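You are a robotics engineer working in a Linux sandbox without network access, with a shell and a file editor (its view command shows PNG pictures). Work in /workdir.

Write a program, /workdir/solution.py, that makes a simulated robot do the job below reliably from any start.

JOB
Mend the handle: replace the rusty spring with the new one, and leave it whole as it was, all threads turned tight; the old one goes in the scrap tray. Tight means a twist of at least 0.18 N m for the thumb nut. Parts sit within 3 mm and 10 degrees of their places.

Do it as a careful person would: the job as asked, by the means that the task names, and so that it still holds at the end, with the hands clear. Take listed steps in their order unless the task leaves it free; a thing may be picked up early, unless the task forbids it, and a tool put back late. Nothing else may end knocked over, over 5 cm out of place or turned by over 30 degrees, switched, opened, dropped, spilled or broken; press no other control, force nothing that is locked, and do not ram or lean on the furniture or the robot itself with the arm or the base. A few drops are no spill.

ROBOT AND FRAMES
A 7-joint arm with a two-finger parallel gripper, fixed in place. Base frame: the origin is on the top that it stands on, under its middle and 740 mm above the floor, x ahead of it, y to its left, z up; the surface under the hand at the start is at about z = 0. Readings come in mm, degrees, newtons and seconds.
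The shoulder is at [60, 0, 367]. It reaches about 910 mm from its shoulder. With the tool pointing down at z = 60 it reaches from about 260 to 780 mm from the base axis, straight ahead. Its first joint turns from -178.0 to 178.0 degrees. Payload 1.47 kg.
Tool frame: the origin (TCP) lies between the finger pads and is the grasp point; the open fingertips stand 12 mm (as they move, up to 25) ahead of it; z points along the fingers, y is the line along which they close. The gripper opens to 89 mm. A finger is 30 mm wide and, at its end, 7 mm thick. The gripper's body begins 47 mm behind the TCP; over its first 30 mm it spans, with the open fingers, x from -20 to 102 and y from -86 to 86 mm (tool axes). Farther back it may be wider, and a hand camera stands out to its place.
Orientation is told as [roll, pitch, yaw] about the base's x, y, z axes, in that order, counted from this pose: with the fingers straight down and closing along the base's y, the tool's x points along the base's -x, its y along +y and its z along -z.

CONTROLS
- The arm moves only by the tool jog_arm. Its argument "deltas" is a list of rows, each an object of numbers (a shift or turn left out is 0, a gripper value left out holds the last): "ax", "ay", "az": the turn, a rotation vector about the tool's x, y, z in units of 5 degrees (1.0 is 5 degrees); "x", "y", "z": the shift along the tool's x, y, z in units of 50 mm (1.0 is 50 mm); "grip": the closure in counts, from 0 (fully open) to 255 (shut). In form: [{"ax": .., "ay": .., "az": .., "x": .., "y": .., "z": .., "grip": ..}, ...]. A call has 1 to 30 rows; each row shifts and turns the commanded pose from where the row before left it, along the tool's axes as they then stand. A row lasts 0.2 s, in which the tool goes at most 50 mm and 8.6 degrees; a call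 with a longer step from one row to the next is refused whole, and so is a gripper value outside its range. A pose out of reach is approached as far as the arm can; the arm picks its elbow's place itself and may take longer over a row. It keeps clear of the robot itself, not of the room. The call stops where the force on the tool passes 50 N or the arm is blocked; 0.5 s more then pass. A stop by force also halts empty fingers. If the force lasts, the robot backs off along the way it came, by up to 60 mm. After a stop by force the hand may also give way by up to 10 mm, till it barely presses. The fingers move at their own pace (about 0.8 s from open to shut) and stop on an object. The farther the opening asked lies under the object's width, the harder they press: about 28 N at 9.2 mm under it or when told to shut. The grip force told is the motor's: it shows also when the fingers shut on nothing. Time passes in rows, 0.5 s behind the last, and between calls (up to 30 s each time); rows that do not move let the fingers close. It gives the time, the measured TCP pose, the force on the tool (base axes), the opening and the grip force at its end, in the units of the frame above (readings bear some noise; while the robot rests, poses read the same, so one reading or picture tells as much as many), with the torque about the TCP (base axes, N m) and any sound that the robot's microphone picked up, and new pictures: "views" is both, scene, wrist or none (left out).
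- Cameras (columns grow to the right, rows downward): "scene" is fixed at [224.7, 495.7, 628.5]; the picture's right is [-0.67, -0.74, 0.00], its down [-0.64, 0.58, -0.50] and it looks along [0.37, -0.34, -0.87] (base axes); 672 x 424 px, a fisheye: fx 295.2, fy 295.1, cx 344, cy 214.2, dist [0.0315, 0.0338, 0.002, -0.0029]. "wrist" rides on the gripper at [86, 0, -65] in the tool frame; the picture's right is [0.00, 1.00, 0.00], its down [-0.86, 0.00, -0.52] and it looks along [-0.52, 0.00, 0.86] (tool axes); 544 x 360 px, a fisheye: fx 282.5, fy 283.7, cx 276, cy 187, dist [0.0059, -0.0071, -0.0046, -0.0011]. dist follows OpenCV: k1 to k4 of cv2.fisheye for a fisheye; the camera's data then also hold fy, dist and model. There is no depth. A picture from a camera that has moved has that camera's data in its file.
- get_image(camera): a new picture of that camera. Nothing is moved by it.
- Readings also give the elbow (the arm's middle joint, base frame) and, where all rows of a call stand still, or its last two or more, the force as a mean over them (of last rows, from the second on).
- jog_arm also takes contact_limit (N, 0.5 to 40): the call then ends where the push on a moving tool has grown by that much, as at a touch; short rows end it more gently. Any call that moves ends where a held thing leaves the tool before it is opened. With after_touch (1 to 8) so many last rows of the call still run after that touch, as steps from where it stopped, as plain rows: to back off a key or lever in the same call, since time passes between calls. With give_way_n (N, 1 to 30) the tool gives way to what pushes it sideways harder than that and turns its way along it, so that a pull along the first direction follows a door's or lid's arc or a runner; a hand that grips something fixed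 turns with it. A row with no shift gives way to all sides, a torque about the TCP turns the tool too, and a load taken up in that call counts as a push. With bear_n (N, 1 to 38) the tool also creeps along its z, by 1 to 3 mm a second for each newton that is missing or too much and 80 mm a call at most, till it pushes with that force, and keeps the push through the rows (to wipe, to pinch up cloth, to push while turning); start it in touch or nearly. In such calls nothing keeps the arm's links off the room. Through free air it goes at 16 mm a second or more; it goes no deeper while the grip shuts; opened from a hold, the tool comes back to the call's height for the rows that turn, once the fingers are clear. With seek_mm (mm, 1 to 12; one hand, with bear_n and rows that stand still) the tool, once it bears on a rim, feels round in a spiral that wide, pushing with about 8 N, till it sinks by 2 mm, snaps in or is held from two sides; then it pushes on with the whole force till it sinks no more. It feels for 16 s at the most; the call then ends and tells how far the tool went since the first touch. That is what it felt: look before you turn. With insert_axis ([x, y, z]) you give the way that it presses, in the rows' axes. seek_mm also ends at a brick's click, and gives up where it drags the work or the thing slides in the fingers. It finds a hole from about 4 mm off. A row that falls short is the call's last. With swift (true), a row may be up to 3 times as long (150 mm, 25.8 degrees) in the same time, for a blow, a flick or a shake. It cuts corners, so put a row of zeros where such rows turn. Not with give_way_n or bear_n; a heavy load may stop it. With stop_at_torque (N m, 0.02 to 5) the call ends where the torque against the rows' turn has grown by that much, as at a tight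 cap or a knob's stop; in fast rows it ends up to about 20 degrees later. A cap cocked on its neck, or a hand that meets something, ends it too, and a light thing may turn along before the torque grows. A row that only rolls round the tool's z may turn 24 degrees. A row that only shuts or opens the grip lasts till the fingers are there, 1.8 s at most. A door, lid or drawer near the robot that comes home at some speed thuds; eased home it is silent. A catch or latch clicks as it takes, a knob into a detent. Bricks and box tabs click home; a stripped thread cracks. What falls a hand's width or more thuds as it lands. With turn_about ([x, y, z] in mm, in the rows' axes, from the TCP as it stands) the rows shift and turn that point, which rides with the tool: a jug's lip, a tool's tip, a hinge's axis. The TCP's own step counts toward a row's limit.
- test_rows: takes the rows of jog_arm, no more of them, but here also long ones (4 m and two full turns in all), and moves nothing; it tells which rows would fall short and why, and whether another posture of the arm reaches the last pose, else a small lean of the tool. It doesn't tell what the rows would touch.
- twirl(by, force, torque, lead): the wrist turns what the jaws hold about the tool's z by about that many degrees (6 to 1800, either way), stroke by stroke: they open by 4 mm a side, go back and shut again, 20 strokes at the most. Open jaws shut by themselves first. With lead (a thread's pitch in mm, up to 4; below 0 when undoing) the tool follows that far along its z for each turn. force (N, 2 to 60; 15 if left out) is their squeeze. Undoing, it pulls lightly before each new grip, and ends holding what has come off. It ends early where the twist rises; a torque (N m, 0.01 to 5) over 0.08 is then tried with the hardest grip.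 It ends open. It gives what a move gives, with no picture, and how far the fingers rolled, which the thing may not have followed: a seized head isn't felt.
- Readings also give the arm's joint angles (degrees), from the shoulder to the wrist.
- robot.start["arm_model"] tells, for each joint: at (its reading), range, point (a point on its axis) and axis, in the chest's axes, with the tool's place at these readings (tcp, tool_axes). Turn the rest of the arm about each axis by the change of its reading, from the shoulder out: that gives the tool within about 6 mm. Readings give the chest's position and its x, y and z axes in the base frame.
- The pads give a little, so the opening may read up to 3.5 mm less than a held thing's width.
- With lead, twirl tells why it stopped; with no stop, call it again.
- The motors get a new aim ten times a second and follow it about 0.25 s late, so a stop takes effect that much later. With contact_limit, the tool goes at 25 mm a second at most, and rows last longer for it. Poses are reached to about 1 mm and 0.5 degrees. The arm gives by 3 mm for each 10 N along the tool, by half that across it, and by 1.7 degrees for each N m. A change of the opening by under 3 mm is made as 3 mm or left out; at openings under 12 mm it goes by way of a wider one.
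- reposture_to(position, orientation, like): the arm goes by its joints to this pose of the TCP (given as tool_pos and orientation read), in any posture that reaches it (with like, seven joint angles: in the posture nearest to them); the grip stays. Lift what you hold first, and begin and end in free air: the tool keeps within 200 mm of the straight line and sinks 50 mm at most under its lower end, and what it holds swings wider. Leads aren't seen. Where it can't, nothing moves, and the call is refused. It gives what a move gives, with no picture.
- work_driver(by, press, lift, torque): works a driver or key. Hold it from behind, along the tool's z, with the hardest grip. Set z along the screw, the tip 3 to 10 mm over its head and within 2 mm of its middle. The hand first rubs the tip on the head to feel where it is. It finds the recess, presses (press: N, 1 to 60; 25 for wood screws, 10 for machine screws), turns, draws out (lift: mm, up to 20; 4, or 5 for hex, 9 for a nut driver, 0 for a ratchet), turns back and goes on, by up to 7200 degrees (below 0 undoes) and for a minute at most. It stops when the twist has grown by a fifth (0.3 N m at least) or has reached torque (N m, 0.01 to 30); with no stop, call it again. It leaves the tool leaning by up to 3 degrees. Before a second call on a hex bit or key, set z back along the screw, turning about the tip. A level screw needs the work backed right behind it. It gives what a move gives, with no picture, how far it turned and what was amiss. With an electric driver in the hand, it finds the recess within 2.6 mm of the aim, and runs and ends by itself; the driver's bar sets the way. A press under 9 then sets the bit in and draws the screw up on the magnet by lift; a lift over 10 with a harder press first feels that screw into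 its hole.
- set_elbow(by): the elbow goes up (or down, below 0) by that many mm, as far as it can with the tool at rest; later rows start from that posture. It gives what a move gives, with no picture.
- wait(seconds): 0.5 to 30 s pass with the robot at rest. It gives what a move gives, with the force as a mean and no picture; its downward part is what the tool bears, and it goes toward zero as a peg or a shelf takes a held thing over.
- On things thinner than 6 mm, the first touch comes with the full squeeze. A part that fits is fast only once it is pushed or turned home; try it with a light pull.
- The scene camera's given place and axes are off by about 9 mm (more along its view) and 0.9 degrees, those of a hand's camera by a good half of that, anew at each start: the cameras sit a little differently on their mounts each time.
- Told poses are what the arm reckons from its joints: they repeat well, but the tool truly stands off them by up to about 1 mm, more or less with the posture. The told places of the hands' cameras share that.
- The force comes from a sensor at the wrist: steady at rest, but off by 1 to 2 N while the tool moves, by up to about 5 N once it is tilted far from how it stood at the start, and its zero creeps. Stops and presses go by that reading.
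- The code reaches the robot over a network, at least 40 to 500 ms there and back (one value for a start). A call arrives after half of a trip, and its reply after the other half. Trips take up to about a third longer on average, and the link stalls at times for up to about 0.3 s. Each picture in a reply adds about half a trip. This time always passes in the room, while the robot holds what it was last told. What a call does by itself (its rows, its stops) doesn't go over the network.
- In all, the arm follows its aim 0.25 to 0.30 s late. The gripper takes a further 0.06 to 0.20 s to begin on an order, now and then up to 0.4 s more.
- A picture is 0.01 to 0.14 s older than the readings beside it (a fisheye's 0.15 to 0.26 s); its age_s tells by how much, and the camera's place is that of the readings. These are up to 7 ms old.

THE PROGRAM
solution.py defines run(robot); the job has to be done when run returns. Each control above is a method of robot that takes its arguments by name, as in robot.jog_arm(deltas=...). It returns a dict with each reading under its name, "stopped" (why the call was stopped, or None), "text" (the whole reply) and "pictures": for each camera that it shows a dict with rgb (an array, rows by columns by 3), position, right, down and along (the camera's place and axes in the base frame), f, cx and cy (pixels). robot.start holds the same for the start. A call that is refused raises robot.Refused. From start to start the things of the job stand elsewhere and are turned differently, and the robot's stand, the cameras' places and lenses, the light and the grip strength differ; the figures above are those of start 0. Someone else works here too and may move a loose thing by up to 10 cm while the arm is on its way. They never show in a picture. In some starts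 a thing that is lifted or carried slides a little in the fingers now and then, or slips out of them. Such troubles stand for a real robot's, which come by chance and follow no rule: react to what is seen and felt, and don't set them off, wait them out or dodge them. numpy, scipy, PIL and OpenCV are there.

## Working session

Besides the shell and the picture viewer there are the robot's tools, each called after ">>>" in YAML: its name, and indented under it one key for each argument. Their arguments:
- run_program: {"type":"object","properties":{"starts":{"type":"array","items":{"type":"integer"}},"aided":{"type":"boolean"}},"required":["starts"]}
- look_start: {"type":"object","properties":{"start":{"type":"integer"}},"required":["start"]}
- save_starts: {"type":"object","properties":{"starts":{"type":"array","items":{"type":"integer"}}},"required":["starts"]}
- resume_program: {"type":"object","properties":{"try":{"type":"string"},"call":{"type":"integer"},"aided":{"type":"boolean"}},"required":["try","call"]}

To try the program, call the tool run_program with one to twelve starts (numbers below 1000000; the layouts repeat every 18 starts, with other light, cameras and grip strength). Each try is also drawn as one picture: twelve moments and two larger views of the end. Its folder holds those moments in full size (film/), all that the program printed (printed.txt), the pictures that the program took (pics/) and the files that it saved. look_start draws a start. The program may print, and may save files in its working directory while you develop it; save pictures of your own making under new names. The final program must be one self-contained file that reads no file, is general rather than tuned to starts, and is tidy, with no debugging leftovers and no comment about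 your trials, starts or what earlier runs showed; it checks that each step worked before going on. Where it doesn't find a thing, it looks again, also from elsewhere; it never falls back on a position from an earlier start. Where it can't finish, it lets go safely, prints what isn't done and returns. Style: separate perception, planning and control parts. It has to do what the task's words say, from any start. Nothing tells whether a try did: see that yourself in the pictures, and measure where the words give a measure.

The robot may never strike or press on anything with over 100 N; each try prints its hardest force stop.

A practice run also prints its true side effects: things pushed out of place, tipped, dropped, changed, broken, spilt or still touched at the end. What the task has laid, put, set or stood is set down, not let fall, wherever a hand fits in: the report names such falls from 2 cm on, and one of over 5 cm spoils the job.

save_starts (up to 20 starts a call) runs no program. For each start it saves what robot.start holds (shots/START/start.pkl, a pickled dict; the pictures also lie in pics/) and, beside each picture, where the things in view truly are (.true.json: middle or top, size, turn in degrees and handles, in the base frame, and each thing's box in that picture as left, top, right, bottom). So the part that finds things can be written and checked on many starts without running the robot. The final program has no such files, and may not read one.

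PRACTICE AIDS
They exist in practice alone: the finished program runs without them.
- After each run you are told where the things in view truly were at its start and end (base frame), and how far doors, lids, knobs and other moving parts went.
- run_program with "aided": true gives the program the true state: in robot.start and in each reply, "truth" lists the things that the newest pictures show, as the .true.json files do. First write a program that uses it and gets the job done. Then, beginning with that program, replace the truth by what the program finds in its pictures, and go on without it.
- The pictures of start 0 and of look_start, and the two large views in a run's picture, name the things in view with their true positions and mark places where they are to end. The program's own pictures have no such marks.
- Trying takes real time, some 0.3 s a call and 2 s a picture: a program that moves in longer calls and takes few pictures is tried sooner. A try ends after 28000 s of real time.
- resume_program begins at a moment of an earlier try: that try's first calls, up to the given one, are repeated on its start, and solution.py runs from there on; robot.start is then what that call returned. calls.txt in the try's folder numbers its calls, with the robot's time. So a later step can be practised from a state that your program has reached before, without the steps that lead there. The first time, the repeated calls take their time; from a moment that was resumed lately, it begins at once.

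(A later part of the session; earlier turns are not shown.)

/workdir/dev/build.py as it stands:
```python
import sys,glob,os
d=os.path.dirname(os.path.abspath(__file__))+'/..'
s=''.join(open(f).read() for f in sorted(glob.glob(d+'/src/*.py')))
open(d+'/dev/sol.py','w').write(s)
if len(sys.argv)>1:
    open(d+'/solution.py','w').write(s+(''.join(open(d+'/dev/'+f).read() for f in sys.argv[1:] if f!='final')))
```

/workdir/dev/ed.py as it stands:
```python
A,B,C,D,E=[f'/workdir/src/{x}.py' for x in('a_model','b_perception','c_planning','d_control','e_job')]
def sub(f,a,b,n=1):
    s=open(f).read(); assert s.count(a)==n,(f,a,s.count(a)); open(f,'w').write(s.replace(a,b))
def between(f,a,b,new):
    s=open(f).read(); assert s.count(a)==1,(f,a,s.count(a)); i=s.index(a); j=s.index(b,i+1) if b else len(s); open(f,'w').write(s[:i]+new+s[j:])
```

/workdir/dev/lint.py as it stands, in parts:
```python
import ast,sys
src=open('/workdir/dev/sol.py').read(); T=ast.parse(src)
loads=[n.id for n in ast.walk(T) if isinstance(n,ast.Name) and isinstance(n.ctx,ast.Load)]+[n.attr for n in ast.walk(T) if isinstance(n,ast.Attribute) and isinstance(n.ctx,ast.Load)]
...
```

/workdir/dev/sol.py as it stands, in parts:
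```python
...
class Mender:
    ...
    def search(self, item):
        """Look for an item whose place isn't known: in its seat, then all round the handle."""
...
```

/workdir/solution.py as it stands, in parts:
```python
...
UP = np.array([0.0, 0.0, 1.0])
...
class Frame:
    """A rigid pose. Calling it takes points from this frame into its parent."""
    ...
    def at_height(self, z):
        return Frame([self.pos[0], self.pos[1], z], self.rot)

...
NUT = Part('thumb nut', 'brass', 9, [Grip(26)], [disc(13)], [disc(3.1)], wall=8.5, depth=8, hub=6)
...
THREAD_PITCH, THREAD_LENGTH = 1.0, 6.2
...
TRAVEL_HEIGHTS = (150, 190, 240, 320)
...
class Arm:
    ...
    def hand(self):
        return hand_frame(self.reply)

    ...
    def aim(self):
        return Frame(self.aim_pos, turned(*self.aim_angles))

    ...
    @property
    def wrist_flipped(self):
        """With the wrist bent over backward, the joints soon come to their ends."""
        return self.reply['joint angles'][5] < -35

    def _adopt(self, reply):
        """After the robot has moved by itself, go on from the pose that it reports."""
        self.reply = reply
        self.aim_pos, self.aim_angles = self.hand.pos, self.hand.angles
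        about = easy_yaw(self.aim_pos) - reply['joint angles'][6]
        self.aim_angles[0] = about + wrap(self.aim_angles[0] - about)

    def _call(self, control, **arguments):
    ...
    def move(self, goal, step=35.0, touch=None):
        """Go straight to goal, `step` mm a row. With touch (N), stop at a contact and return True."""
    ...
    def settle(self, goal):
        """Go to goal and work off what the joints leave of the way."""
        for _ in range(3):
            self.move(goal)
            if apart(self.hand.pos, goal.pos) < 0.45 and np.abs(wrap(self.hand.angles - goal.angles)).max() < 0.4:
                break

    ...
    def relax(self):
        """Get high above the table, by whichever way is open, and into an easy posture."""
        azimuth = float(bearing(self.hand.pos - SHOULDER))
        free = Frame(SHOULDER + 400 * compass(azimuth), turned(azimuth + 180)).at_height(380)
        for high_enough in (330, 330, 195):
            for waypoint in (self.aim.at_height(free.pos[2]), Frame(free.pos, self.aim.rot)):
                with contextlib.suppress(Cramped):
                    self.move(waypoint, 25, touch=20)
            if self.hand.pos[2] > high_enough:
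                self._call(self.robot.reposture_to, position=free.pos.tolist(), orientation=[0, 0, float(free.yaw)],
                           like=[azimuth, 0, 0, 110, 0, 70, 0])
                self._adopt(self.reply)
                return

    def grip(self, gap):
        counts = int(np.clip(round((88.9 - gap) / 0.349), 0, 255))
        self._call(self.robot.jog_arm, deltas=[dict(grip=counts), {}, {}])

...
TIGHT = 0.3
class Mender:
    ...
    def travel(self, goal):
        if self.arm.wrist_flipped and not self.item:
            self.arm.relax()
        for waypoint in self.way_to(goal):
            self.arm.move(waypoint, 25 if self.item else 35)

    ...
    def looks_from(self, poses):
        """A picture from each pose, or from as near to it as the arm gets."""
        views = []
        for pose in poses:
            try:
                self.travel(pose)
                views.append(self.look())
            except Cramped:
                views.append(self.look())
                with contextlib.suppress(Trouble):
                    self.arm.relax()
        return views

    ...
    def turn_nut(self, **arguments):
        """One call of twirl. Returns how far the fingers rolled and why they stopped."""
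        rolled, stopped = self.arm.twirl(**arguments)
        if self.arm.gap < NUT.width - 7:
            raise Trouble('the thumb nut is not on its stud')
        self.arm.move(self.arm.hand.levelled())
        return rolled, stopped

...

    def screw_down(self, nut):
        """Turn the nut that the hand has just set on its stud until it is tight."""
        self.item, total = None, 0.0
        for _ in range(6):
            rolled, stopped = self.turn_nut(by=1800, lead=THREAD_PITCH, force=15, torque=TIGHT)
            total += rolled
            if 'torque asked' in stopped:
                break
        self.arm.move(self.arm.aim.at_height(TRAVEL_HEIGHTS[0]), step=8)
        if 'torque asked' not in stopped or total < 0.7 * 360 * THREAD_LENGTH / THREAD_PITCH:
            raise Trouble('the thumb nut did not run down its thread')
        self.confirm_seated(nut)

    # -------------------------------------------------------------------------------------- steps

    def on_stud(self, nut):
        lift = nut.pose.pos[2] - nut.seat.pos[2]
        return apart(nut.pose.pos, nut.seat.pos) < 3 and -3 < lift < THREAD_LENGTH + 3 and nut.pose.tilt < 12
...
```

```bash
cd /workdir; md5sum solution.py; for a in "014_start29 270" "014_start27 226" "025_start27 433" "016_start27 272"; do set -- $a; echo "== $1"; grep -A7 "^$2 " runs/$1/trace.txt | sed 's/^\([0-9]*\) [^ ]*\/\([a-z_]*\) /\1 \2 /; s/{.*}//' | cut -c1-260; done; grep -h "twirl" runs/0[12]*/trace.txt runs/03*/trace.txt | grep -o "stopped:.*" | sed 's/[0-9.]\+/N/g' | sort | uniq -c
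```

```text
a93bf1a8839583e29ba4718a1fe07007  solution.py
== 014_start29
270 move t888 [303.7, -184.0, 125.6] [-0.1, 0.0, -178.6] F [-0.1, 0.1, -0.3] g 24.9 j [30, -11, -74, 162, -26, 24, -20]  
271 twirl t908 [303.6, -183.1, 121.8] [-0.3, 0.1, 171.0] F [3.4, -1.4, -1.9] g 5.6 j [15, -5, -55, 162, -11, 21, -20]  fingers rolled: 190.0 | stopped: the grip shut on nothing
272 move t909 [303.6, -183.1, 121.8] [-0.3, 0.1, 171.0] F [1.6, -1.0, 0.1] g 5.6 j [15, -5, -55, 162, -11, 21, -20]  
273 twirl t936 [303.7, -182.5, 121.9] [0.0, -0.1, 123.6] F [-0.2, 0.3, 0.6] g 12.3 j [-1, -4, -37, 162, -7, 21, 24]  fingers rolled: 209.0 | stopped: it turns too hard, or the strokes slip, at about 0.27 N m
274 move t937 [303.7, -182.5, 121.9] [0.0, -0.1, 123.6] F [-0.1, 0.4, 0.3] g 12.3 j [-1, -4, -37, 162, -7, 21, 24]  
275 twirl t974 [304.2, -183.3, 122.0] [0.0, -0.2, 85.3] F [-0.4, 0.0, 0.2] g 12.3 j [-12, -3, -26, 162, -4, 21, 60]  fingers rolled: 204.0 | stopped: it turns too hard, or the strokes slip, at about 0.13 N m
276 move t975 [304.2, -183.3, 122.0] [0.0, -0.2, 85.3] F [-0.4, -0.1, -0.2] g 12.3 j [-12, -3, -26, 162, -4, 21, 60]  
277 twirl t1003 [304.3, -182.8, 122.3] [0.0, -0.5, 83.5] F [-0.6, 0.0, 0.1] g 12.3 j [-15, -3, -23, 162, -2, 21, 61]  fingers rolled: 170.0 | stopped: it turns too hard, or the strokes slip, at about 0.18 N m
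== 014_start27
226 move t789 [153.0, -281.0, 125.8] [0.0, -0.3, -179.2] F [0.1, 0.2, 1.0] g 26.6 j [50, 11, -116, 163, 24, 23, -89]  stopped in row 9: the force on the tool changed by as much as was asked; the commanded pose now lies on the row's line, as far along as the to
227 twirl t811 [154.2, -281.7, 122.6] [-0.1, -0.1, 80.4] F [-0.8, -1.4, 0.7] g 5.5 j [33, 22, -94, 161, 49, 30, -7]  heard: thud | fingers rolled: 280.0 | stopped: the grip shut on nothing
228 move t812 [154.2, -281.7, 122.6] [0.0, -0.1, 80.4] F [-0.1, 1.8, 4.7] g 5.5 j [33, 22, -94, 161, 49, 30, -7]  
229 twirl t884 [154.4, -283.3, 126.5] [-0.4, -0.2, -37.1] F [-0.2, 0.2, 0.4] g 12.6 j [32, 45, -91, 158, 69, 49, 98]  fingers rolled: 826.0 | stopped: it turns too hard, or the strokes slip, at about 0.21 N m
230 move t885 [154.4, -283.3, 126.4] [-0.1, 0.3, -37.1] F [-0.1, 0.3, 0.2] g 12.6 j [31, 45, -91, 158, 68, 49, 98]  
231 twirl t960 [153.9, -283.5, 127.9] [0.1, -0.5, -85.4] F [-0.1, 0.1, 0.6] g 12.6 j [31, 49, -91, 158, 71, 53, 145]  fingers rolled: 673.0
232 move t961 [154.0, -283.6, 127.9] [0.0, 0.0, -85.3] F [-0.2, 0.2, 0.5] g 12.6 j [31, 49, -91, 158, 71, 53, 145]  
233 twirl t1047 [153.6, -282.7, 127.4] [0.4, -0.6, -71.3] F [0.1, 0.6, 0.5] g 12.6 j [31, 48, -91, 158, 71, 52, 130]  fingers rolled: 681.0
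== 025_start27
433 g t1379 [226.5, -282.9, 127.7] [0.0, 0.1, -179.7] F [0.5, -0.6, -0.3] g 25.2 j [17, -3, -79, 158, -8, 23, -54]  stopped in row 6: the force on the tool changed by as much as was asked; the commanded pose now lies on the row's line, as far along as the tool
434 twirl t1400 [228.1, -278.2, 131.1] [0.0, 0.0, 150.0] F [-0.4, 0.4, 0.9] g 0.0 j [-9, -3, -52, 159, -6, 24, -24]  fingers rolled: 210.0 | stopped: the grip shut on nothing
435 g t1401 [228.1, -278.2, 131.1] [0.0, 0.0, 150.0] F [-0.4, 0.3, 0.8] g 34.0 j [-9, -3, -52, 159, -6, 23, -24]  
436 g t1403 [228.2, -277.8, 149.4] [0.0, 0.1, 150.0] F [-0.7, 0.1, 0.8] g 34.0 j [-12, -9, -50, 158, -14, 28, -18]  
437 g t1404 [228.3, -278.0, 150.5] [0.0, 0.0, 150.0] F [-0.4, 0.2, 0.5] g 34.0 j [-12, -9, -50, 158, -14, 29, -18]  
438 g t1406 [228.3, -278.0, 150.4] [0.0, 0.0, 150.0] F [-0.2, 0.2, 0.6] g 88.8 j [-12, -9, -50, 158, -14, 29, -18]  
439 g t1409 [225.4, -283.0, 149.9] [-0.1, 0.0, 65.2] F [-0.2, 0.2, 0.6] g 88.8 j [-23, -7, -38, 158, -9, 28, 62]  
440 g t1410 [225.5, -283.2, 149.9] [-0.1, 0.0, 65.3] F [-0.3, 0.2, 0.8] g 88.8 j [-23, -7, -38, 158, -9, 28, 62]  
== 016_start27
272 move t1022 [225.9, -283.3, 127.6] [-0.3, 0.2, 180.0] F [-0.5, 0.6, 1.2] g 26.6 j [-23, -1, -37, 158, 0, 23, -60]  stopped in row 6: the force on the tool changed by as much as was asked; the commanded pose now lies on the row's line, as far along as the to
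273 twirl t1085 [226.3, -283.1, 122.3] [-0.5, -0.6, -30.7] F [-0.2, 0.2, 0.6] g 40.7 j [-29, 0, -30, 159, 0, 20, 151]  fingers rolled: 1110.0
274 move t1086 [226.4, -283.1, 122.2] [0.2, 0.1, -30.7] F [-0.2, 0.3, 0.5] g 40.7 j [-29, 1, -30, 158, 1, 22, 150]  
275 twirl t1146 [225.8, -283.2, 119.1] [-0.1, -0.6, -30.9] F [0.0, 0.6, 0.4] g 40.7 j [-26, 1, -33, 159, 2, 20, 150]  fingers rolled: 900.0
276 move t1148 [225.8, -283.0, 118.9] [-0.1, 0.2, -30.8] F [0.2, 0.6, 0.6] g 40.7 j [-26, 2, -33, 158, 2, 21, 150]  
277 twirl t1180 [225.9, -283.4, 119.1] [-0.2, 0.1, 145.4] F [-0.3, 0.7, 0.4] g 40.0 j [-31, 1, -28, 158, 2, 21, -27]  fingers rolled: 183.0 | stopped: the twist at the wrist rose to the torque asked for
278 move t1181 [225.9, -283.4, 119.1] [-0.2, 0.1, 145.4] F [-0.1, 0.5, 0.5] g 40.0 j [-31, 1, -28, 158, 2, 21, -27]  
279 move t1183 [225.7, -282.9, 150.2] [-0.2, 0.1, 145.4] F [-0.4, 0.5, 0.5] g 40.0 j [-32, -6, -29, 158, -6, 28, -21]  
    130 stopped: it has come off its thread and is still held
     19 stopped: it turns too hard, or the strokes slip, at about N N m
      3 stopped: the grip shut on nothing
     51 stopped: the twist at the wrist rose to the torque asked for
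```

```bash
cd /workdir && grep -B1 "passed its limit" runs/*/trace.txt | sed 's/^runs\///; s/\/trace.txt//; s/{.*}//; s/ [^ ]*\/\([a-z_]*\/[a-z_]*\) / \1 /' | cut -c1-200 | head -40; python3 - <<'EOF'
import re,glob,numpy as np
R=[]
for f in sorted(glob.glob('/workdir/runs/*/trace.txt')):
    prev=None
    for l in open(f):
        m=re.match(r'(\d+) (\S*) t(\d+) \[(.*?)\] \[(.*?)\] F \[(.*?)\] g (\S+) j \[(.*?)\] (.*)',l)
        if not m: continue
        pos=np.array(eval(m[4])); j=eval(m[8])
        if m[2].endswith('twirl') and prev is not None and 'come off' not in l and 'too hard' not in l:
            r=re.search(r'fingers rolled: (\S+)',m[9]); lead=re.search(r"'lead': (-?[\d.]+)",m[9])
            if r and lead:
                roll=abs(float(r[1])); d=pos[2]-prev[0][2]+float(lead[1])*roll/360
                js=np.radians(np.linspace(prev[1],j,10)); s=np.hypot(np.sin(js[:,1])*3,np.cos(js[:,2])).min()
                R.append((s,d,np.hypot(*(pos-prev[0])[:2]),'nothing' in l,np.abs(np.degrees(js[:,1])).min()))
        prev=(pos,j)
R=np.array(R)
for lo,hi in ((0,.3),(.3,.5),(.5,.7),(.7,.9),(.9,1.1),(1.1,1.5),(1.5,9)):
    k=(R[:,0]>=lo)&(R[:,0]<hi)
    if k.any(): print(lo,hi,k.sum(),'dz',np.percentile(R[k,1],[0,10,50,90,100]).round(1),'xy max',R[k,2].max().round(1),'lost',R[k,3].sum())
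EOF
```

```text
014_start26-172 pick_up/move t735 [91.5, 306.2, 23.3] [0.1, -0.1, -90.2] F [-0.1, 0.1, 0.2] g 70.6 j [66, 25, 6, 153, -57, 3, 38]  
014_start26:173 clasp/grip t737 [91.8, 304.9, 28.1] [0.3, 0.0, -89.6] F [0.1, 0.4, 1.7] g 0.0 j [65, 24, 7, 154, -56, 4, 37]  stopped in row 1: the force on the tool passed its limit at 95 N (the read
--
014_start26-205 pick_up/move t810 [77.6, 309.8, 26.0] [-0.1, 0.0, -90.5] F [-0.1, 0.0, -0.1] g 72.0 j [66, 25, 8, 153, -56, 4, 40]  
014_start26:206 clasp/grip t811 [77.4, 309.7, 29.1] [-0.1, 0.0, -90.6] F [0.1, -0.7, 0.1] g 0.0 j [66, 24, 9, 154, -55, 4, 40]  stopped in row 1: the force on the tool passed its limit at 50 N (the re
--
014_start27-191 feel_down/move t718 [189.3, -282.4, 131.0] [-0.3, -0.1, 179.8] F [-0.7, -0.9, 0.1] g 25.9 j [51, 10, -112, 160, 22, 25, -81]  stopped in row 6: the force on the tool changed by as much
014_start27:192 lower_into/seek t725 [188.8, -283.2, 114.0] [-0.8, -0.4, 179.7] F [-0.3, 0.7, 5.0] g 25.9 j [30, -1, -96, 161, -3, 20, -63]  stopped in row 10: the force on the tool passed its limit a
--
014_start27-289 feel_down/move t1302 [94.7, -149.9, 31.4] [0.2, -24.7, 74.2] F [-0.2, 0.4, 0.7] g 42.2 j [44, -22, -145, 168, -29, 22, 36]  
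014_start27:290 clasp/grip t1304 [93.9, -150.5, 34.0] [0.3, -24.8, 74.2] F [-0.3, 0.3, 2.3] g 0.0 j [43, -22, -143, 168, -28, 22, 35]  stopped in row 1: the force on the tool passed its limit at 53 N 
--
014_start29-262 feel_down/move t868 [305.0, -184.4, 133.6] [0.2, -0.2, -179.6] F [-0.3, -0.1, 0.2] g 26.3 j [27, -14, -71, 161, -30, 27, -16]  stopped in row 7: the force on the tool changed by as muc
014_start29:263 lower_into/seek t877 [308.4, -183.6, 119.2] [-1.0, -2.2, 178.1] F [-2.2, 1.3, 6.6] g 24.9 j [43, -5, -82, 160, -12, 24, -25]  stopped in row 10: the force on the tool passed its limit 
--
029_start0-438 drag/move t1329 [451.8, 161.0, 28.1] [-0.2, -6.2, -89.7] F [0.7, 0.0, 0.1] g 0.0 j [-2, 34, 21, 131, -45, 25, -31]  stopped in row 6: the force on the tool changed by as much as was ask
029_start0:439 drag/move t1329 [451.4, 160.7, 29.3] [0.1, -6.1, -89.8] F [0.7, -0.2, 0.2] g 0.0 j [-1, 34, 21, 131, -46, 25, -31]  stopped in row 1: the force on the tool passed its limit at 153 N (th
029_start0:   # SAID bridge plate: the arm was stopped: stopped in row 1: the force on the tool passed its limit at 153 N (the readings are from after the stop); the commanded pose is now the measured
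--
029_start1-1021 clasp/grip t3088 [249.0, -65.7, 22.2] [0.0, 0.3, 126.6] F [-0.1, -0.4, 1.7] g 56.0 j [-33, 24, 21, 175, 26, -20, 15]  
029_start1:1022 rise/move t3090 [248.6, -65.5, 22.3] [-0.2, 0.3, 126.4] F [-0.2, -0.4, -0.8] g 56.0 j [3, 26, -32, 174, -38, -22, 65]  stopped in row 1: the force on the tool passed its limit at 58 N 
029_start1:   # SAID latch tongue: the arm was stopped: stopped in row 1: the force on the tool passed its limit at 58 N (the readings are from after the stop); the commanded pose is now the measured 
--
032_start1-457 drag/move t1445 [463.1, -174.8, 40.7] [17.9, -6.0, 90.2] F [-0.1, 0.0, -0.2] g 0.0 j [-7, 39, -16, 115, 12, 47, 58]  
032_start1:458 drag/move t1446 [463.3, -175.9, 34.1] [17.8, -5.8, 90.2] F [-0.4, -0.3, 0.5] g 0.0 j [-7, 40, -16, 115, 13, 46, 57]  stopped in row 5: the force on the tool passed its limit at 50 N (th
0 0.3 1 dz [4. 4. 4. 4. 4.] xy max 5.0 lost 1.0
0.3 0.5 3 dz [-2.5 -2.2 -1.2  1.6  2.2] xy max 1.6 lost 0.0
0.5 0.7 26 dz [-3.3 -1.  -0.3  0.1  0.6] xy max 1.6 lost 1.0
0.7 0.9 68 dz [-2.4 -0.8 -0.2  0.4  0.7] xy max 1.6 lost 1.0
0.9 1.1 125 dz [-2.5 -0.8 -0.2  0.6  1.9] xy max 2.6 lost 0.0
1.1 1.5 97 dz [-1.5 -0.7  0.1  0.9  2.2] xy max 1.7 lost 0.0
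1.5 9 115 dz [-1.2 -0.4  0.2  1.2  3.4] xy max 2.1 lost 0.0
```

```bash
cd /workdir && cat > /tmp/e.py <<'EOF'
import sys; sys.path.insert(0,'/workdir/dev')
from ed import *
between(D,"    def wrist_flipped(self):","    def _adopt(self, reply):",'''    def contorted(self):
        """Whether the wrist is bent over backward, near its joints' ends, or the upper arm is twisted.

        An upright upper arm that is twisted by a quarter turn is singular: the hand wavers.
        """
        angles = self.reply['joint angles']
        return angles[5] < -35 or abs(angles[2]) > 40

''')
sub(E,"if self.arm.wrist_flipped and not self.item:","if self.arm.contorted and not self.item:")
between(E,"    def screw_down(self, nut):","        self.arm.move(self.arm.aim.at_height(TRAVEL_HEIGHTS[0]), step=8)\n        if 'torque asked' not in",'''    def screw_down(self, nut):
        """Turn the nut that the hand has just set on its stud until it is tight.

        The hand creeps while it twirls, so between short runs it goes back to the stud's axis and
        to a hold high on the nut, well clear of the bridge plate.
        """
        self.item, total, start = None, 0.0, self.arm.hand.pos
        for by in (180, *[450] * 10):
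            rolled, stopped = self.turn_nut(by=by, lead=THREAD_PITCH, force=15, torque=TIGHT)
            total += rolled
            if self.arm.gap < NUT.width + 5:
                self.arm.grip(NUT.width + 12)
            if 'torque asked' in stopped:
                break
            sunk = min(total / 360 * THREAD_PITCH, THREAD_LENGTH)
            self.arm.settle(Frame(start + (2 - sunk) * UP, self.arm.aim.rot))
''')
EOF
python3 /tmp/e.py && python3 dev/build.py rec.py && grep -n "wrist_flipped" -r src dev/rec.py dev/droptest.py; sed -n '/def screw_down/,/confirm_seated(nut)/p' solution.py
```

```text
    def screw_down(self, nut):
        """Turn the nut that the hand has just set on its stud until it is tight.

        The hand creeps while it twirls, so between short runs it goes back to the stud's axis and
        to a hold high on the nut, well clear of the bridge plate.
        """
        self.item, total, start = None, 0.0, self.arm.hand.pos
        for by in (180, *[450] * 10):
            rolled, stopped = self.turn_nut(by=by, lead=THREAD_PITCH, force=15, torque=TIGHT)
            total += rolled
            if self.arm.gap < NUT.width + 5:
                self.arm.grip(NUT.width + 12)
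            if 'torque asked' in stopped:
                break
            sunk = min(total / 360 * THREAD_PITCH, THREAD_LENGTH)
            self.arm.settle(Frame(start + (2 - sunk) * UP, self.arm.aim.rot))
        self.arm.move(self.arm.aim.at_height(TRAVEL_HEIGHTS[0]), step=8)
        if 'torque asked' not in stopped or total < 0.7 * 360 * THREAD_LENGTH / THREAD_PITCH:
            raise Trouble('the thumb nut did not run down its thread')
        self.confirm_seated(nut)
```

>>> run_program:
  starts: [121,27,29,50,41,19]
  aided: true

```text
start 121: the program ran to its end; ended at 1322 s after 355 calls; force stops 0; side effects: none; picture: runs/036_start121/film.png
truly, at the start (base frame, mm): new spring middle [119.0, 275.0, 8.0], turned 72.0 degrees; latch tongue middle [193.0, 340.0, 87.0], turned -90.0 degrees; bridge plate middle [183.0, 340.0, 92.0], turned -90.0 degrees; thumb nut middle [183.0, 376.0, 102.0], turned -90.0 degrees; thumb nut middle [183.0, 304.0, 102.0], turned -90.0 degrees; handle scrap top [148.0, 545.0, 4.0], turned -87.0 degrees; handle leaflet middle [422.0, 353.0, 133.0], turned -107.0 degrees; scrap tray middle [148.0, 545.0, 12.0], turned -87.0 degrees
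truly, at the end (base frame, mm): latch tongue middle [193.0, 340.0, 87.0], turned -91.0 degrees; bridge plate middle [183.0, 340.0, 92.0], turned -90.0 degrees; thumb nut middle [183.0, 376.0, 101.0], turned -125.0 degrees; thumb nut middle [183.0, 304.0, 101.0], turned 69.0 degrees; rusty spring middle [147.0, 546.0, 12.0], turned -90.0 degrees; handle scrap top [148.0, 545.0, 4.0], turned -87.0 degrees; handle leaflet middle [422.0, 353.0, 133.0], turned -107.0 degrees; scrap tray middle [148.0, 545.0, 12.0], turned -87.0 degrees
The handle is mended.

start 27: the program ran to its end; ended at 1366 s after 343 calls; force stops 0; side effects: none; picture: runs/036_start27/film.png
truly, at the start (base frame, mm): spring seat middle [190.0, -283.0, 65.0], turned 180.0 degrees; new spring middle [28.0, -338.0, 8.0], turned -88.0 degrees; latch tongue middle [190.0, -293.0, 87.0], turned 180.0 degrees; bridge plate middle [190.0, -283.0, 92.0], turned -180.0 degrees; thumb nut middle [226.0, -283.0, 102.0], turned -180.0 degrees; thumb nut middle [154.0, -283.0, 102.0], turned -180.0 degrees; rusty spring middle [190.0, -283.0, 77.0], turned 180.0 degrees; handle scrap top [395.0, -248.0, 4.0], turned -177.0 degrees; scrap tray middle [395.0, -248.0, 12.0], turned -177.0 degrees
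truly, at the end (base frame, mm): latch tongue middle [190.0, -293.0, 87.0], turned 179.0 degrees; bridge plate middle [190.0, -283.0, 92.0], turned 180.0 degrees; thumb nut middle [226.0, -283.0, 101.0], turned 36.0 degrees; thumb nut middle [154.0, -283.0, 102.0], turned -160.0 degrees; rusty spring middle [396.0, -249.0, 12.0], turned -180.0 degrees; handle scrap top [395.0, -248.0, 4.0], turned -177.0 degrees; handle leaflet middle [189.0, -501.0, 133.0], turned -180.0 degrees; scrap tray middle [395.0, -248.0, 12.0], turned -177.0 degrees
The handle is mended.

start 29: the program ran to its end; ended at 1272 s after 333 calls; force stops 0; side effects: none; picture: runs/036_start29/film.png
truly, at the start (base frame, mm): spring seat middle [340.0, -183.0, 65.0], turned 180.0 degrees; new spring middle [403.0, -255.0, 8.0], turned 46.0 degrees; latch tongue middle [340.0, -193.0, 87.0], turned 180.0 degrees; bridge plate middle [340.0, -183.0, 92.0], turned -180.0 degrees; thumb nut middle [376.0, -183.0, 102.0], turned -180.0 degrees; thumb nut middle [304.0, -183.0, 102.0], turned -180.0 degrees; rusty spring middle [340.0, -183.0, 77.0], turned 180.0 degrees; handle scrap top [545.0, -148.0, 4.0], turned -177.0 degrees; scrap tray middle [545.0, -148.0, 12.0], turned -177.0 degrees
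truly, at the end (base frame, mm): spring seat middle [340.0, -183.0, 65.0], turned -180.0 degrees; new spring middle [339.0, -183.0, 77.0], turned 134.0 degrees; latch tongue middle [340.0, -193.0, 87.0], turned 179.0 degrees; bridge plate middle [341.0, -183.0, 92.0], turned 180.0 degrees; thumb nut middle [376.0, -183.0, 101.0], turned 156.0 degrees; thumb nut middle [304.0, -183.0, 102.0], turned -168.0 degrees; rusty spring middle [547.0, -148.0, 12.0], turned 180.0 degrees; handle scrap top [545.0, -148.0, 4.0], turned -177.0 degrees; handle leaflet middle [216.0, -426.0, 133.0], turned 172.0 degrees; scrap tray middle [545.0, -148.0, 12.0], turned -177.0 degrees
The handle is mended.

start 50: the program ran to its end; ended at 1365 s after 363 calls; force stops 0; side effects: none; picture: runs/036_start50/film.png
truly, at the start (base frame, mm): new spring middle [353.0, -251.0, 8.0], turned 3.0 degrees; latch tongue middle [240.0, -293.0, 87.0], turned 180.0 degrees; bridge plate middle [240.0, -283.0, 92.0], turned -180.0 degrees; thumb nut middle [276.0, -283.0, 102.0], turned -180.0 degrees; thumb nut middle [204.0, -283.0, 102.0], turned -180.0 degrees; handle scrap top [445.0, -248.0, 4.0], turned -177.0 degrees; scrap tray middle [445.0, -248.0, 12.0], turned -177.0 degrees; handle leaflet middle [230.0, -522.0, 133.0], turned 175.0 degrees
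truly, at the end (base frame, mm): latch tongue middle [240.0, -293.0, 87.0], turned 179.0 degrees; bridge plate middle [241.0, -283.0, 92.0], turned -180.0 degrees; thumb nut middle [276.0, -283.0, 101.0], turned -156.0 degrees; thumb nut middle [204.0, -283.0, 102.0], turned -17.0 degrees; rusty spring middle [445.0, -249.0, 12.0], turned 179.0 degrees; handle scrap top [445.0, -248.0, 4.0], turned -177.0 degrees; handle leaflet middle [230.0, -522.0, 133.0], turned 175.0 degrees; scrap tray middle [445.0, -248.0, 12.0], turned -177.0 degrees
The handle is mended.

start 41: the program ran to its end; ended at 1207 s after 317 calls; force stops 0; side effects: none; picture: runs/036_start41/film.png
truly, at the start (base frame, mm): spring seat middle [299.0, -30.0, 65.0], turned -135.0 degrees; new spring middle [295.0, 84.0, 8.0], turned -152.0 degrees; latch tongue middle [306.0, -38.0, 87.0], turned -135.0 degrees; bridge plate middle [299.0, -30.0, 92.0], turned -135.0 degrees; thumb nut middle [325.0, -5.0, 102.0], turned -135.0 degrees; thumb nut middle [274.0, -56.0, 102.0], turned -135.0 degrees; rusty spring middle [299.0, -30.0, 77.0], turned -135.0 degrees; handle scrap top [419.0, 139.0, 4.0], turned -132.0 degrees; scrap tray middle [419.0, 139.0, 12.0], turned -132.0 degrees
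truly, at the end (base frame, mm): spring seat middle [299.0, -30.0, 65.0], turned -135.0 degrees; latch tongue middle [306.0, -38.0, 87.0], turned -136.0 degrees; bridge plate middle [299.0, -31.0, 92.0], turned -136.0 degrees; thumb nut middle [325.0, -5.0, 101.0], turned -153.0 degrees; thumb nut middle [274.0, -56.0, 102.0], turned 47.0 degrees; rusty spring middle [419.0, 139.0, 12.0], turned -135.0 degrees; handle scrap top [419.0, 139.0, 4.0], turned -132.0 degrees; handle leaflet middle [476.0, -160.0, 133.0], turned -134.0 degrees; scrap tray middle [419.0, 139.0, 12.0], turned -132.0 degrees
The handle is mended.

start 19: the program ran to its end; ended at 1232 s after 322 calls; force stops 0; side effects: none; picture: runs/036_start19/film.png
truly, at the start (base frame, mm): spring seat middle [340.0, -183.0, 65.0], turned 180.0 degrees; new spring middle [168.0, -247.0, 8.0], turned -31.0 degrees; latch tongue middle [340.0, -193.0, 87.0], turned 180.0 degrees; bridge plate middle [340.0, -183.0, 92.0], turned -180.0 degrees; thumb nut middle [376.0, -183.0, 102.0], turned -180.0 degrees; thumb nut middle [304.0, -183.0, 102.0], turned -180.0 degrees; rusty spring middle [340.0, -183.0, 77.0], turned 180.0 degrees; handle scrap top [545.0, -148.0, 4.0], turned -177.0 degrees; scrap tray middle [545.0, -148.0, 12.0], turned -177.0 degrees; handle leaflet middle [218.0, -428.0, 133.0], turned -170.0 degrees
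truly, at the end (base frame, mm): spring seat middle [340.0, -183.0, 65.0], turned 180.0 degrees; new spring middle [339.0, -183.0, 77.0], turned 28.0 degrees; latch tongue middle [340.0, -193.0, 87.0], turned 178.0 degrees; bridge plate middle [340.0, -183.0, 92.0], turned -180.0 degrees; thumb nut middle [376.0, -183.0, 101.0], turned 159.0 degrees; thumb nut middle [304.0, -183.0, 102.0], turned 175.0 degrees; rusty spring middle [547.0, -147.0, 12.0], turned -180.0 degrees; handle scrap top [545.0, -148.0, 4.0], turned -177.0 degrees; handle leaflet middle [218.0, -428.0, 133.0], turned -170.0 degrees; scrap tray middle [545.0, -148.0, 12.0], turned -177.0 degrees
The handle is mended.
```

```bash
cd /workdir && cp dev/solution_v6.py solution.py; python3 dev/t45.py 036; for s in 121 27 29 50 41 19; do echo "$s relax: $(grep -c reposture runs/036_start$s/trace.txt) $(grep -c '/relax t' runs/036_start$s/trace.txt)  $(grep 'screw_down/turn_nut/twirl' runs/036_start$s/trace.txt | sed 's/.* t[0-9]* \[[^]]*, \([0-9.]*\)\] .* j \[[-0-9]*, \([-0-9]*\), \([-0-9]*\),.*rolled: \([0-9]*\).0\(.*\)/\1(\2,\3)\4\5/; s/ | stopped: the twist.*/T/' | tr '\n' ' ')"; done; grep -B3 '/relax t' runs/036_start121/trace.txt | grep -v "#" | cut -c1-190 | head -40
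```

```text
1 72 drift pct [-1.8 -1.4 -0.9 -0.1  0.5  0.8  0.9] xy [0.8 1.4 2.9] min z [121.4 121.6 123.3 123.5 123.6 123.6] max z [128.4 128.5 129.3 129.3]
   036_start41 297 1.0 183.0 25 123.7 121.4 -1.8 0.5 264.7 170 20 tq
   036_start121 271 1.0 450.0 30 126.8 124.1 -1.5 0.2 328.0 158 22 
   036_start50 269 1.0 450.0 37 129.1 126.5 -1.3 1.0 317.3 160 22 
   036_start121 277 1.0 209.0 26 123.4 121.6 -1.2 0.4 328.3 158 21 tq
   036_start19 296 1.0 450.0 38 126.7 124.3 -1.2 0.0 365.8 150 24 
   036_start41 243 1.0 450.0 29 126.0 123.6 -1.2 0.9 220.7 179 23 
   036_start27 317 1.0 450.0 29 126.6 124.2 -1.1 0.2 328.0 158 22 
   036_start27 309 1.0 450.0 30 128.0 125.8 -1.0 0.8 327.9 158 22 
   036_start29 246 1.0 450.0 38 129.8 129.3 0.8 1.8 305.2 163 22 
   036_start27 305 1.0 450.0 37 129.7 129.3 0.9 0.3 328.4 158 23 
   036_start29 313 1.0 193.0 33 123.3 123.7 0.9 0.3 365.3 151 24 tq
-1 25 drift pct [-0.7 -0.7 -0.6 -0.2  0.2  0.7  0.9] xy [0.5 1.  1.3] min z [123.  123.  123.2 123.3 123.6 123.7] max z [126.4 126.9 127.  127.4]
   036_start41 51 -1.0 840.0 65 122.5 124.1 -0.7 0.2 264.2 171 20 
   036_start50 39 -1.0 665.0 71 125.8 127.0 -0.6 0.5 317.6 160 23 
   036_start29 35 -1.0 880.0 65 121.5 123.3 -0.6 0.4 304.7 162 24 
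   036_start50 37 -1.0 900.0 74 124.0 125.9 -0.6 0.4 317.1 161 21 
   036_start27 38 -1.0 850.0 64 121.2 123.0 -0.6 1.1 297.6 162 26 
   036_start27 60 -1.0 990.0 75 121.0 123.2 -0.5 0.7 328.4 158 21 
   036_start19 34 -1.0 880.0 67 121.9 123.8 -0.5 0.6 304.8 162 23 
   036_start41 53 -1.0 930.0 74 124.2 126.3 -0.5 0.0 264.4 169 24 
   036_start19 54 -1.0 840.0 64 122.2 124.8 0.3 0.5 365.7 151 24 
   036_start121 55 -1.0 900.0 65 121.4 124.4 0.5 0.8 395.2 142 33 
   036_start41 32 -1.0 900.0 73 123.0 126.4 0.9 0.7 220.9 176 30 
121 relax: 0 3  126.9(-1,24)180 127.9(-1,30)450 126.8(-1,32)450 124.1(0,34)450 124.3(0,34)450 121.6(1,35)209T 127.8(9,-13)180 127.8(10,12)450 125.8(11,30)450 125.3(10,20)450 124.2(12,34)450 123.6(12,33)173T 
27 relax: 0 7  127.6(-6,-10)180 127.8(-6,-27)450 126.6(-6,-19)450 125.8(-6,-30)450 124.1(-5,-21)450 123.9(-5,-26)184T 127.2(-1,-5)180 129.3(-1,-18)450 125.8(0,-23)450 125.3(0,-27)450 124.2(0,-28)450 124.2(0,-28)174T 
29 relax: 0 2  127.5(-5,4)180 129.3(-5,-8)450 126.5(-4,-3)450 124.8(-4,-12)450 124.5(-4,-6)450 123.8(-4,-9)153T 126.7(6,-24)180 127.3(5,-18)450 125.8(6,-27)450 125.5(6,-19)450 124.7(6,-28)450 123.7(6,-15)193T 
50 relax: 0 5  126.6(-3,-26)180 126.5(-2,-29)450 125.9(-2,-25)450 124.2(-2,-29)450 123.3(-1,-26)450 123.6(-2,-28)165T 127.3(4,-16)180 128.5(4,-20)450 127.2(4,-29)450 125.7(4,-25)450 124.2(5,-34)450 123.5(6,-43)217T 
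41 relax: 0 1  127.1(-22,-9)180 127.8(-22,7)450 126.5(-22,25)450 124.9(-21,5)450 123.6(-22,24)450 123.8(-21,18)168T 127.0(-13,29)180 127.5(-12,11)450 126.5(-13,26)450 125.3(-11,9)450 123.7(-12,25)450 121.4(-11,23)183T 
19 relax: 0 2  127.1(-4,8)180 128.4(-5,-6)450 127.0(-4,-3)450 125.2(-4,-12)450 124.0(-4,-6)450 124.0(-4,-17)193T 127.3(5,-22)180 128.0(5,-17)450 126.7(6,-26)450 124.3(6,-19)450 124.7(6,-28)450 124.2(6,-12)230T 
9 survey/look t15 [183.1, 338.0, 205.0] [-0.2, -0.3, -179.9] F [0.2, -0.1, 0.0] g 88.7 j [21, -14, 50, 149, 17, 42, 57] {'views': 'wrist'} 
10 survey/travel/relax/move t23 [183.0, 337.7, 380.8] [-0.2, -0.2, -179.9] F [0.1, 0.0, -0.3] g 88.7 j [25, -30, 37, 130, 18, 76, 53] {'contact_limit': 20} 
11 survey/travel/relax/move t25 [196.8, 376.0, 379.9] [-0.2, -0.3, -179.9] F [0.1, -0.1, -0.2] g 88.7 j [22, -21, 42, 123, 15, 73, 57] {'contact_limit': 20} 
12 survey/travel/relax t27 [196.8, 375.8, 379.5] [0.0, -0.2, -109.8] F [0.1, -0.1, -0.1] g 88.7 j [72, -15, -2, 124, 0, 71, 0] {'position': [196.8847026213377, 375.8491428595626, 380.0], 'or
--
69 take_off/take/take_from_seat/grip t517 [23.4, 359.6, 72.4] [0.0, 0.0, -89.7] F [0.1, 0.2, -0.1] g 34.7 j [47, 23, 40, 148, -46, 21, 39]  
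70 take_off/take/take_from_seat/travel/relax/move t530 [23.4, 358.3, 379.5] [0.0, 0.1, -89.8] F [0.0, 0.3, -0.2] g 34.7 j [44, -33, 42, 130, 22, 77, -14] {'contact_limit': 20} 
71 take_off/take/take_from_seat/travel/relax/move t532 [19.6, 397.5, 380.1] [-0.1, 0.1, -89.8] F [-0.3, 0.2, -0.2] g 34.7 j [40, -24, 48, 123, 18, 74, -10] {'contact_limit': 20} 
72 take_off/take/take_from_seat/travel/relax t534 [19.8, 398.3, 379.7] [-0.2, 0.2, -84.2] F [-0.1, 0.2, -0.2] g 34.7 j [93, -15, 3, 124, 1, 71, -1] {'position': [19.497343295137114, 397.9441
--
288 fit_nut/locate/inspect/look t1071 [22.4, 359.2, 150.3] [0.0, 0.2, -139.0] F [-0.1, 0.3, -0.2] g 70.0 j [43, 0, 53, 151, 0, 29, 55] {'views': 'wrist'} 
289 fit_nut/locate/inspect/travel/relax/move t1081 [21.9, 358.9, 380.5] [0.0, 0.2, -139.0] F [-0.3, 0.4, -0.2] g 70.0 j [50, -30, 38, 130, 18, 75, 38] {'contact_limit': 20} 
290 fit_nut/locate/inspect/travel/relax/move t1083 [18.5, 398.3, 380.2] [0.0, 0.2, -139.0] F [-0.4, 0.4, -0.3] g 70.0 j [46, -21, 43, 123, 15, 73, 42] {'contact_limit': 20} 
291 fit_nut/locate/inspect/travel/relax t1085 [18.6, 397.4, 380.1] [-0.1, 0.1, -84.1] F [-0.4, 0.4, -0.2] g 70.0 j [93, -15, 3, 124, 1, 71, -1] {'position': [18.356703150283373, 397.82638905
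```

```bash
cd /workdir && cat > /tmp/e.py <<'EOF'
import sys; sys.path.insert(0,'/workdir/dev')
from ed import *
sub(E,"start + (2 - sunk) * UP","start + (3 - sunk) * UP")
sub(E,'''                with contextlib.suppress(Trouble):
                    self.arm.relax()
''','''                self.arm.relax()
''')
sub(D,'''                self._call(self.robot.reposture_to, position=free.pos.tolist(), orientation=[0, 0, float(free.yaw)],
                           like=[azimuth, 0, 0, 110, 0, 70, 0])
                self._adopt(self.reply)
                return
''','''                with contextlib.suppress(self.robot.Refused):
                    self._adopt(self.robot.reposture_to(position=free.pos.tolist(), orientation=[0, 0, free.yaw],
                                                        like=[azimuth, 0, 0, 110, 0, 70, 0]))
                return
''')
EOF
python3 /tmp/e.py && python3 dev/build.py final && python3 dev/lint.py; md5sum solution.py; cp solution.py dev/solution_v7.py; rm -rf dev/src_v7; cp -r src dev/src_v7
```

```text
undefined set() lines 1942
83b9a5ee9824a31b2b9efaad72922b7f  solution.py
```

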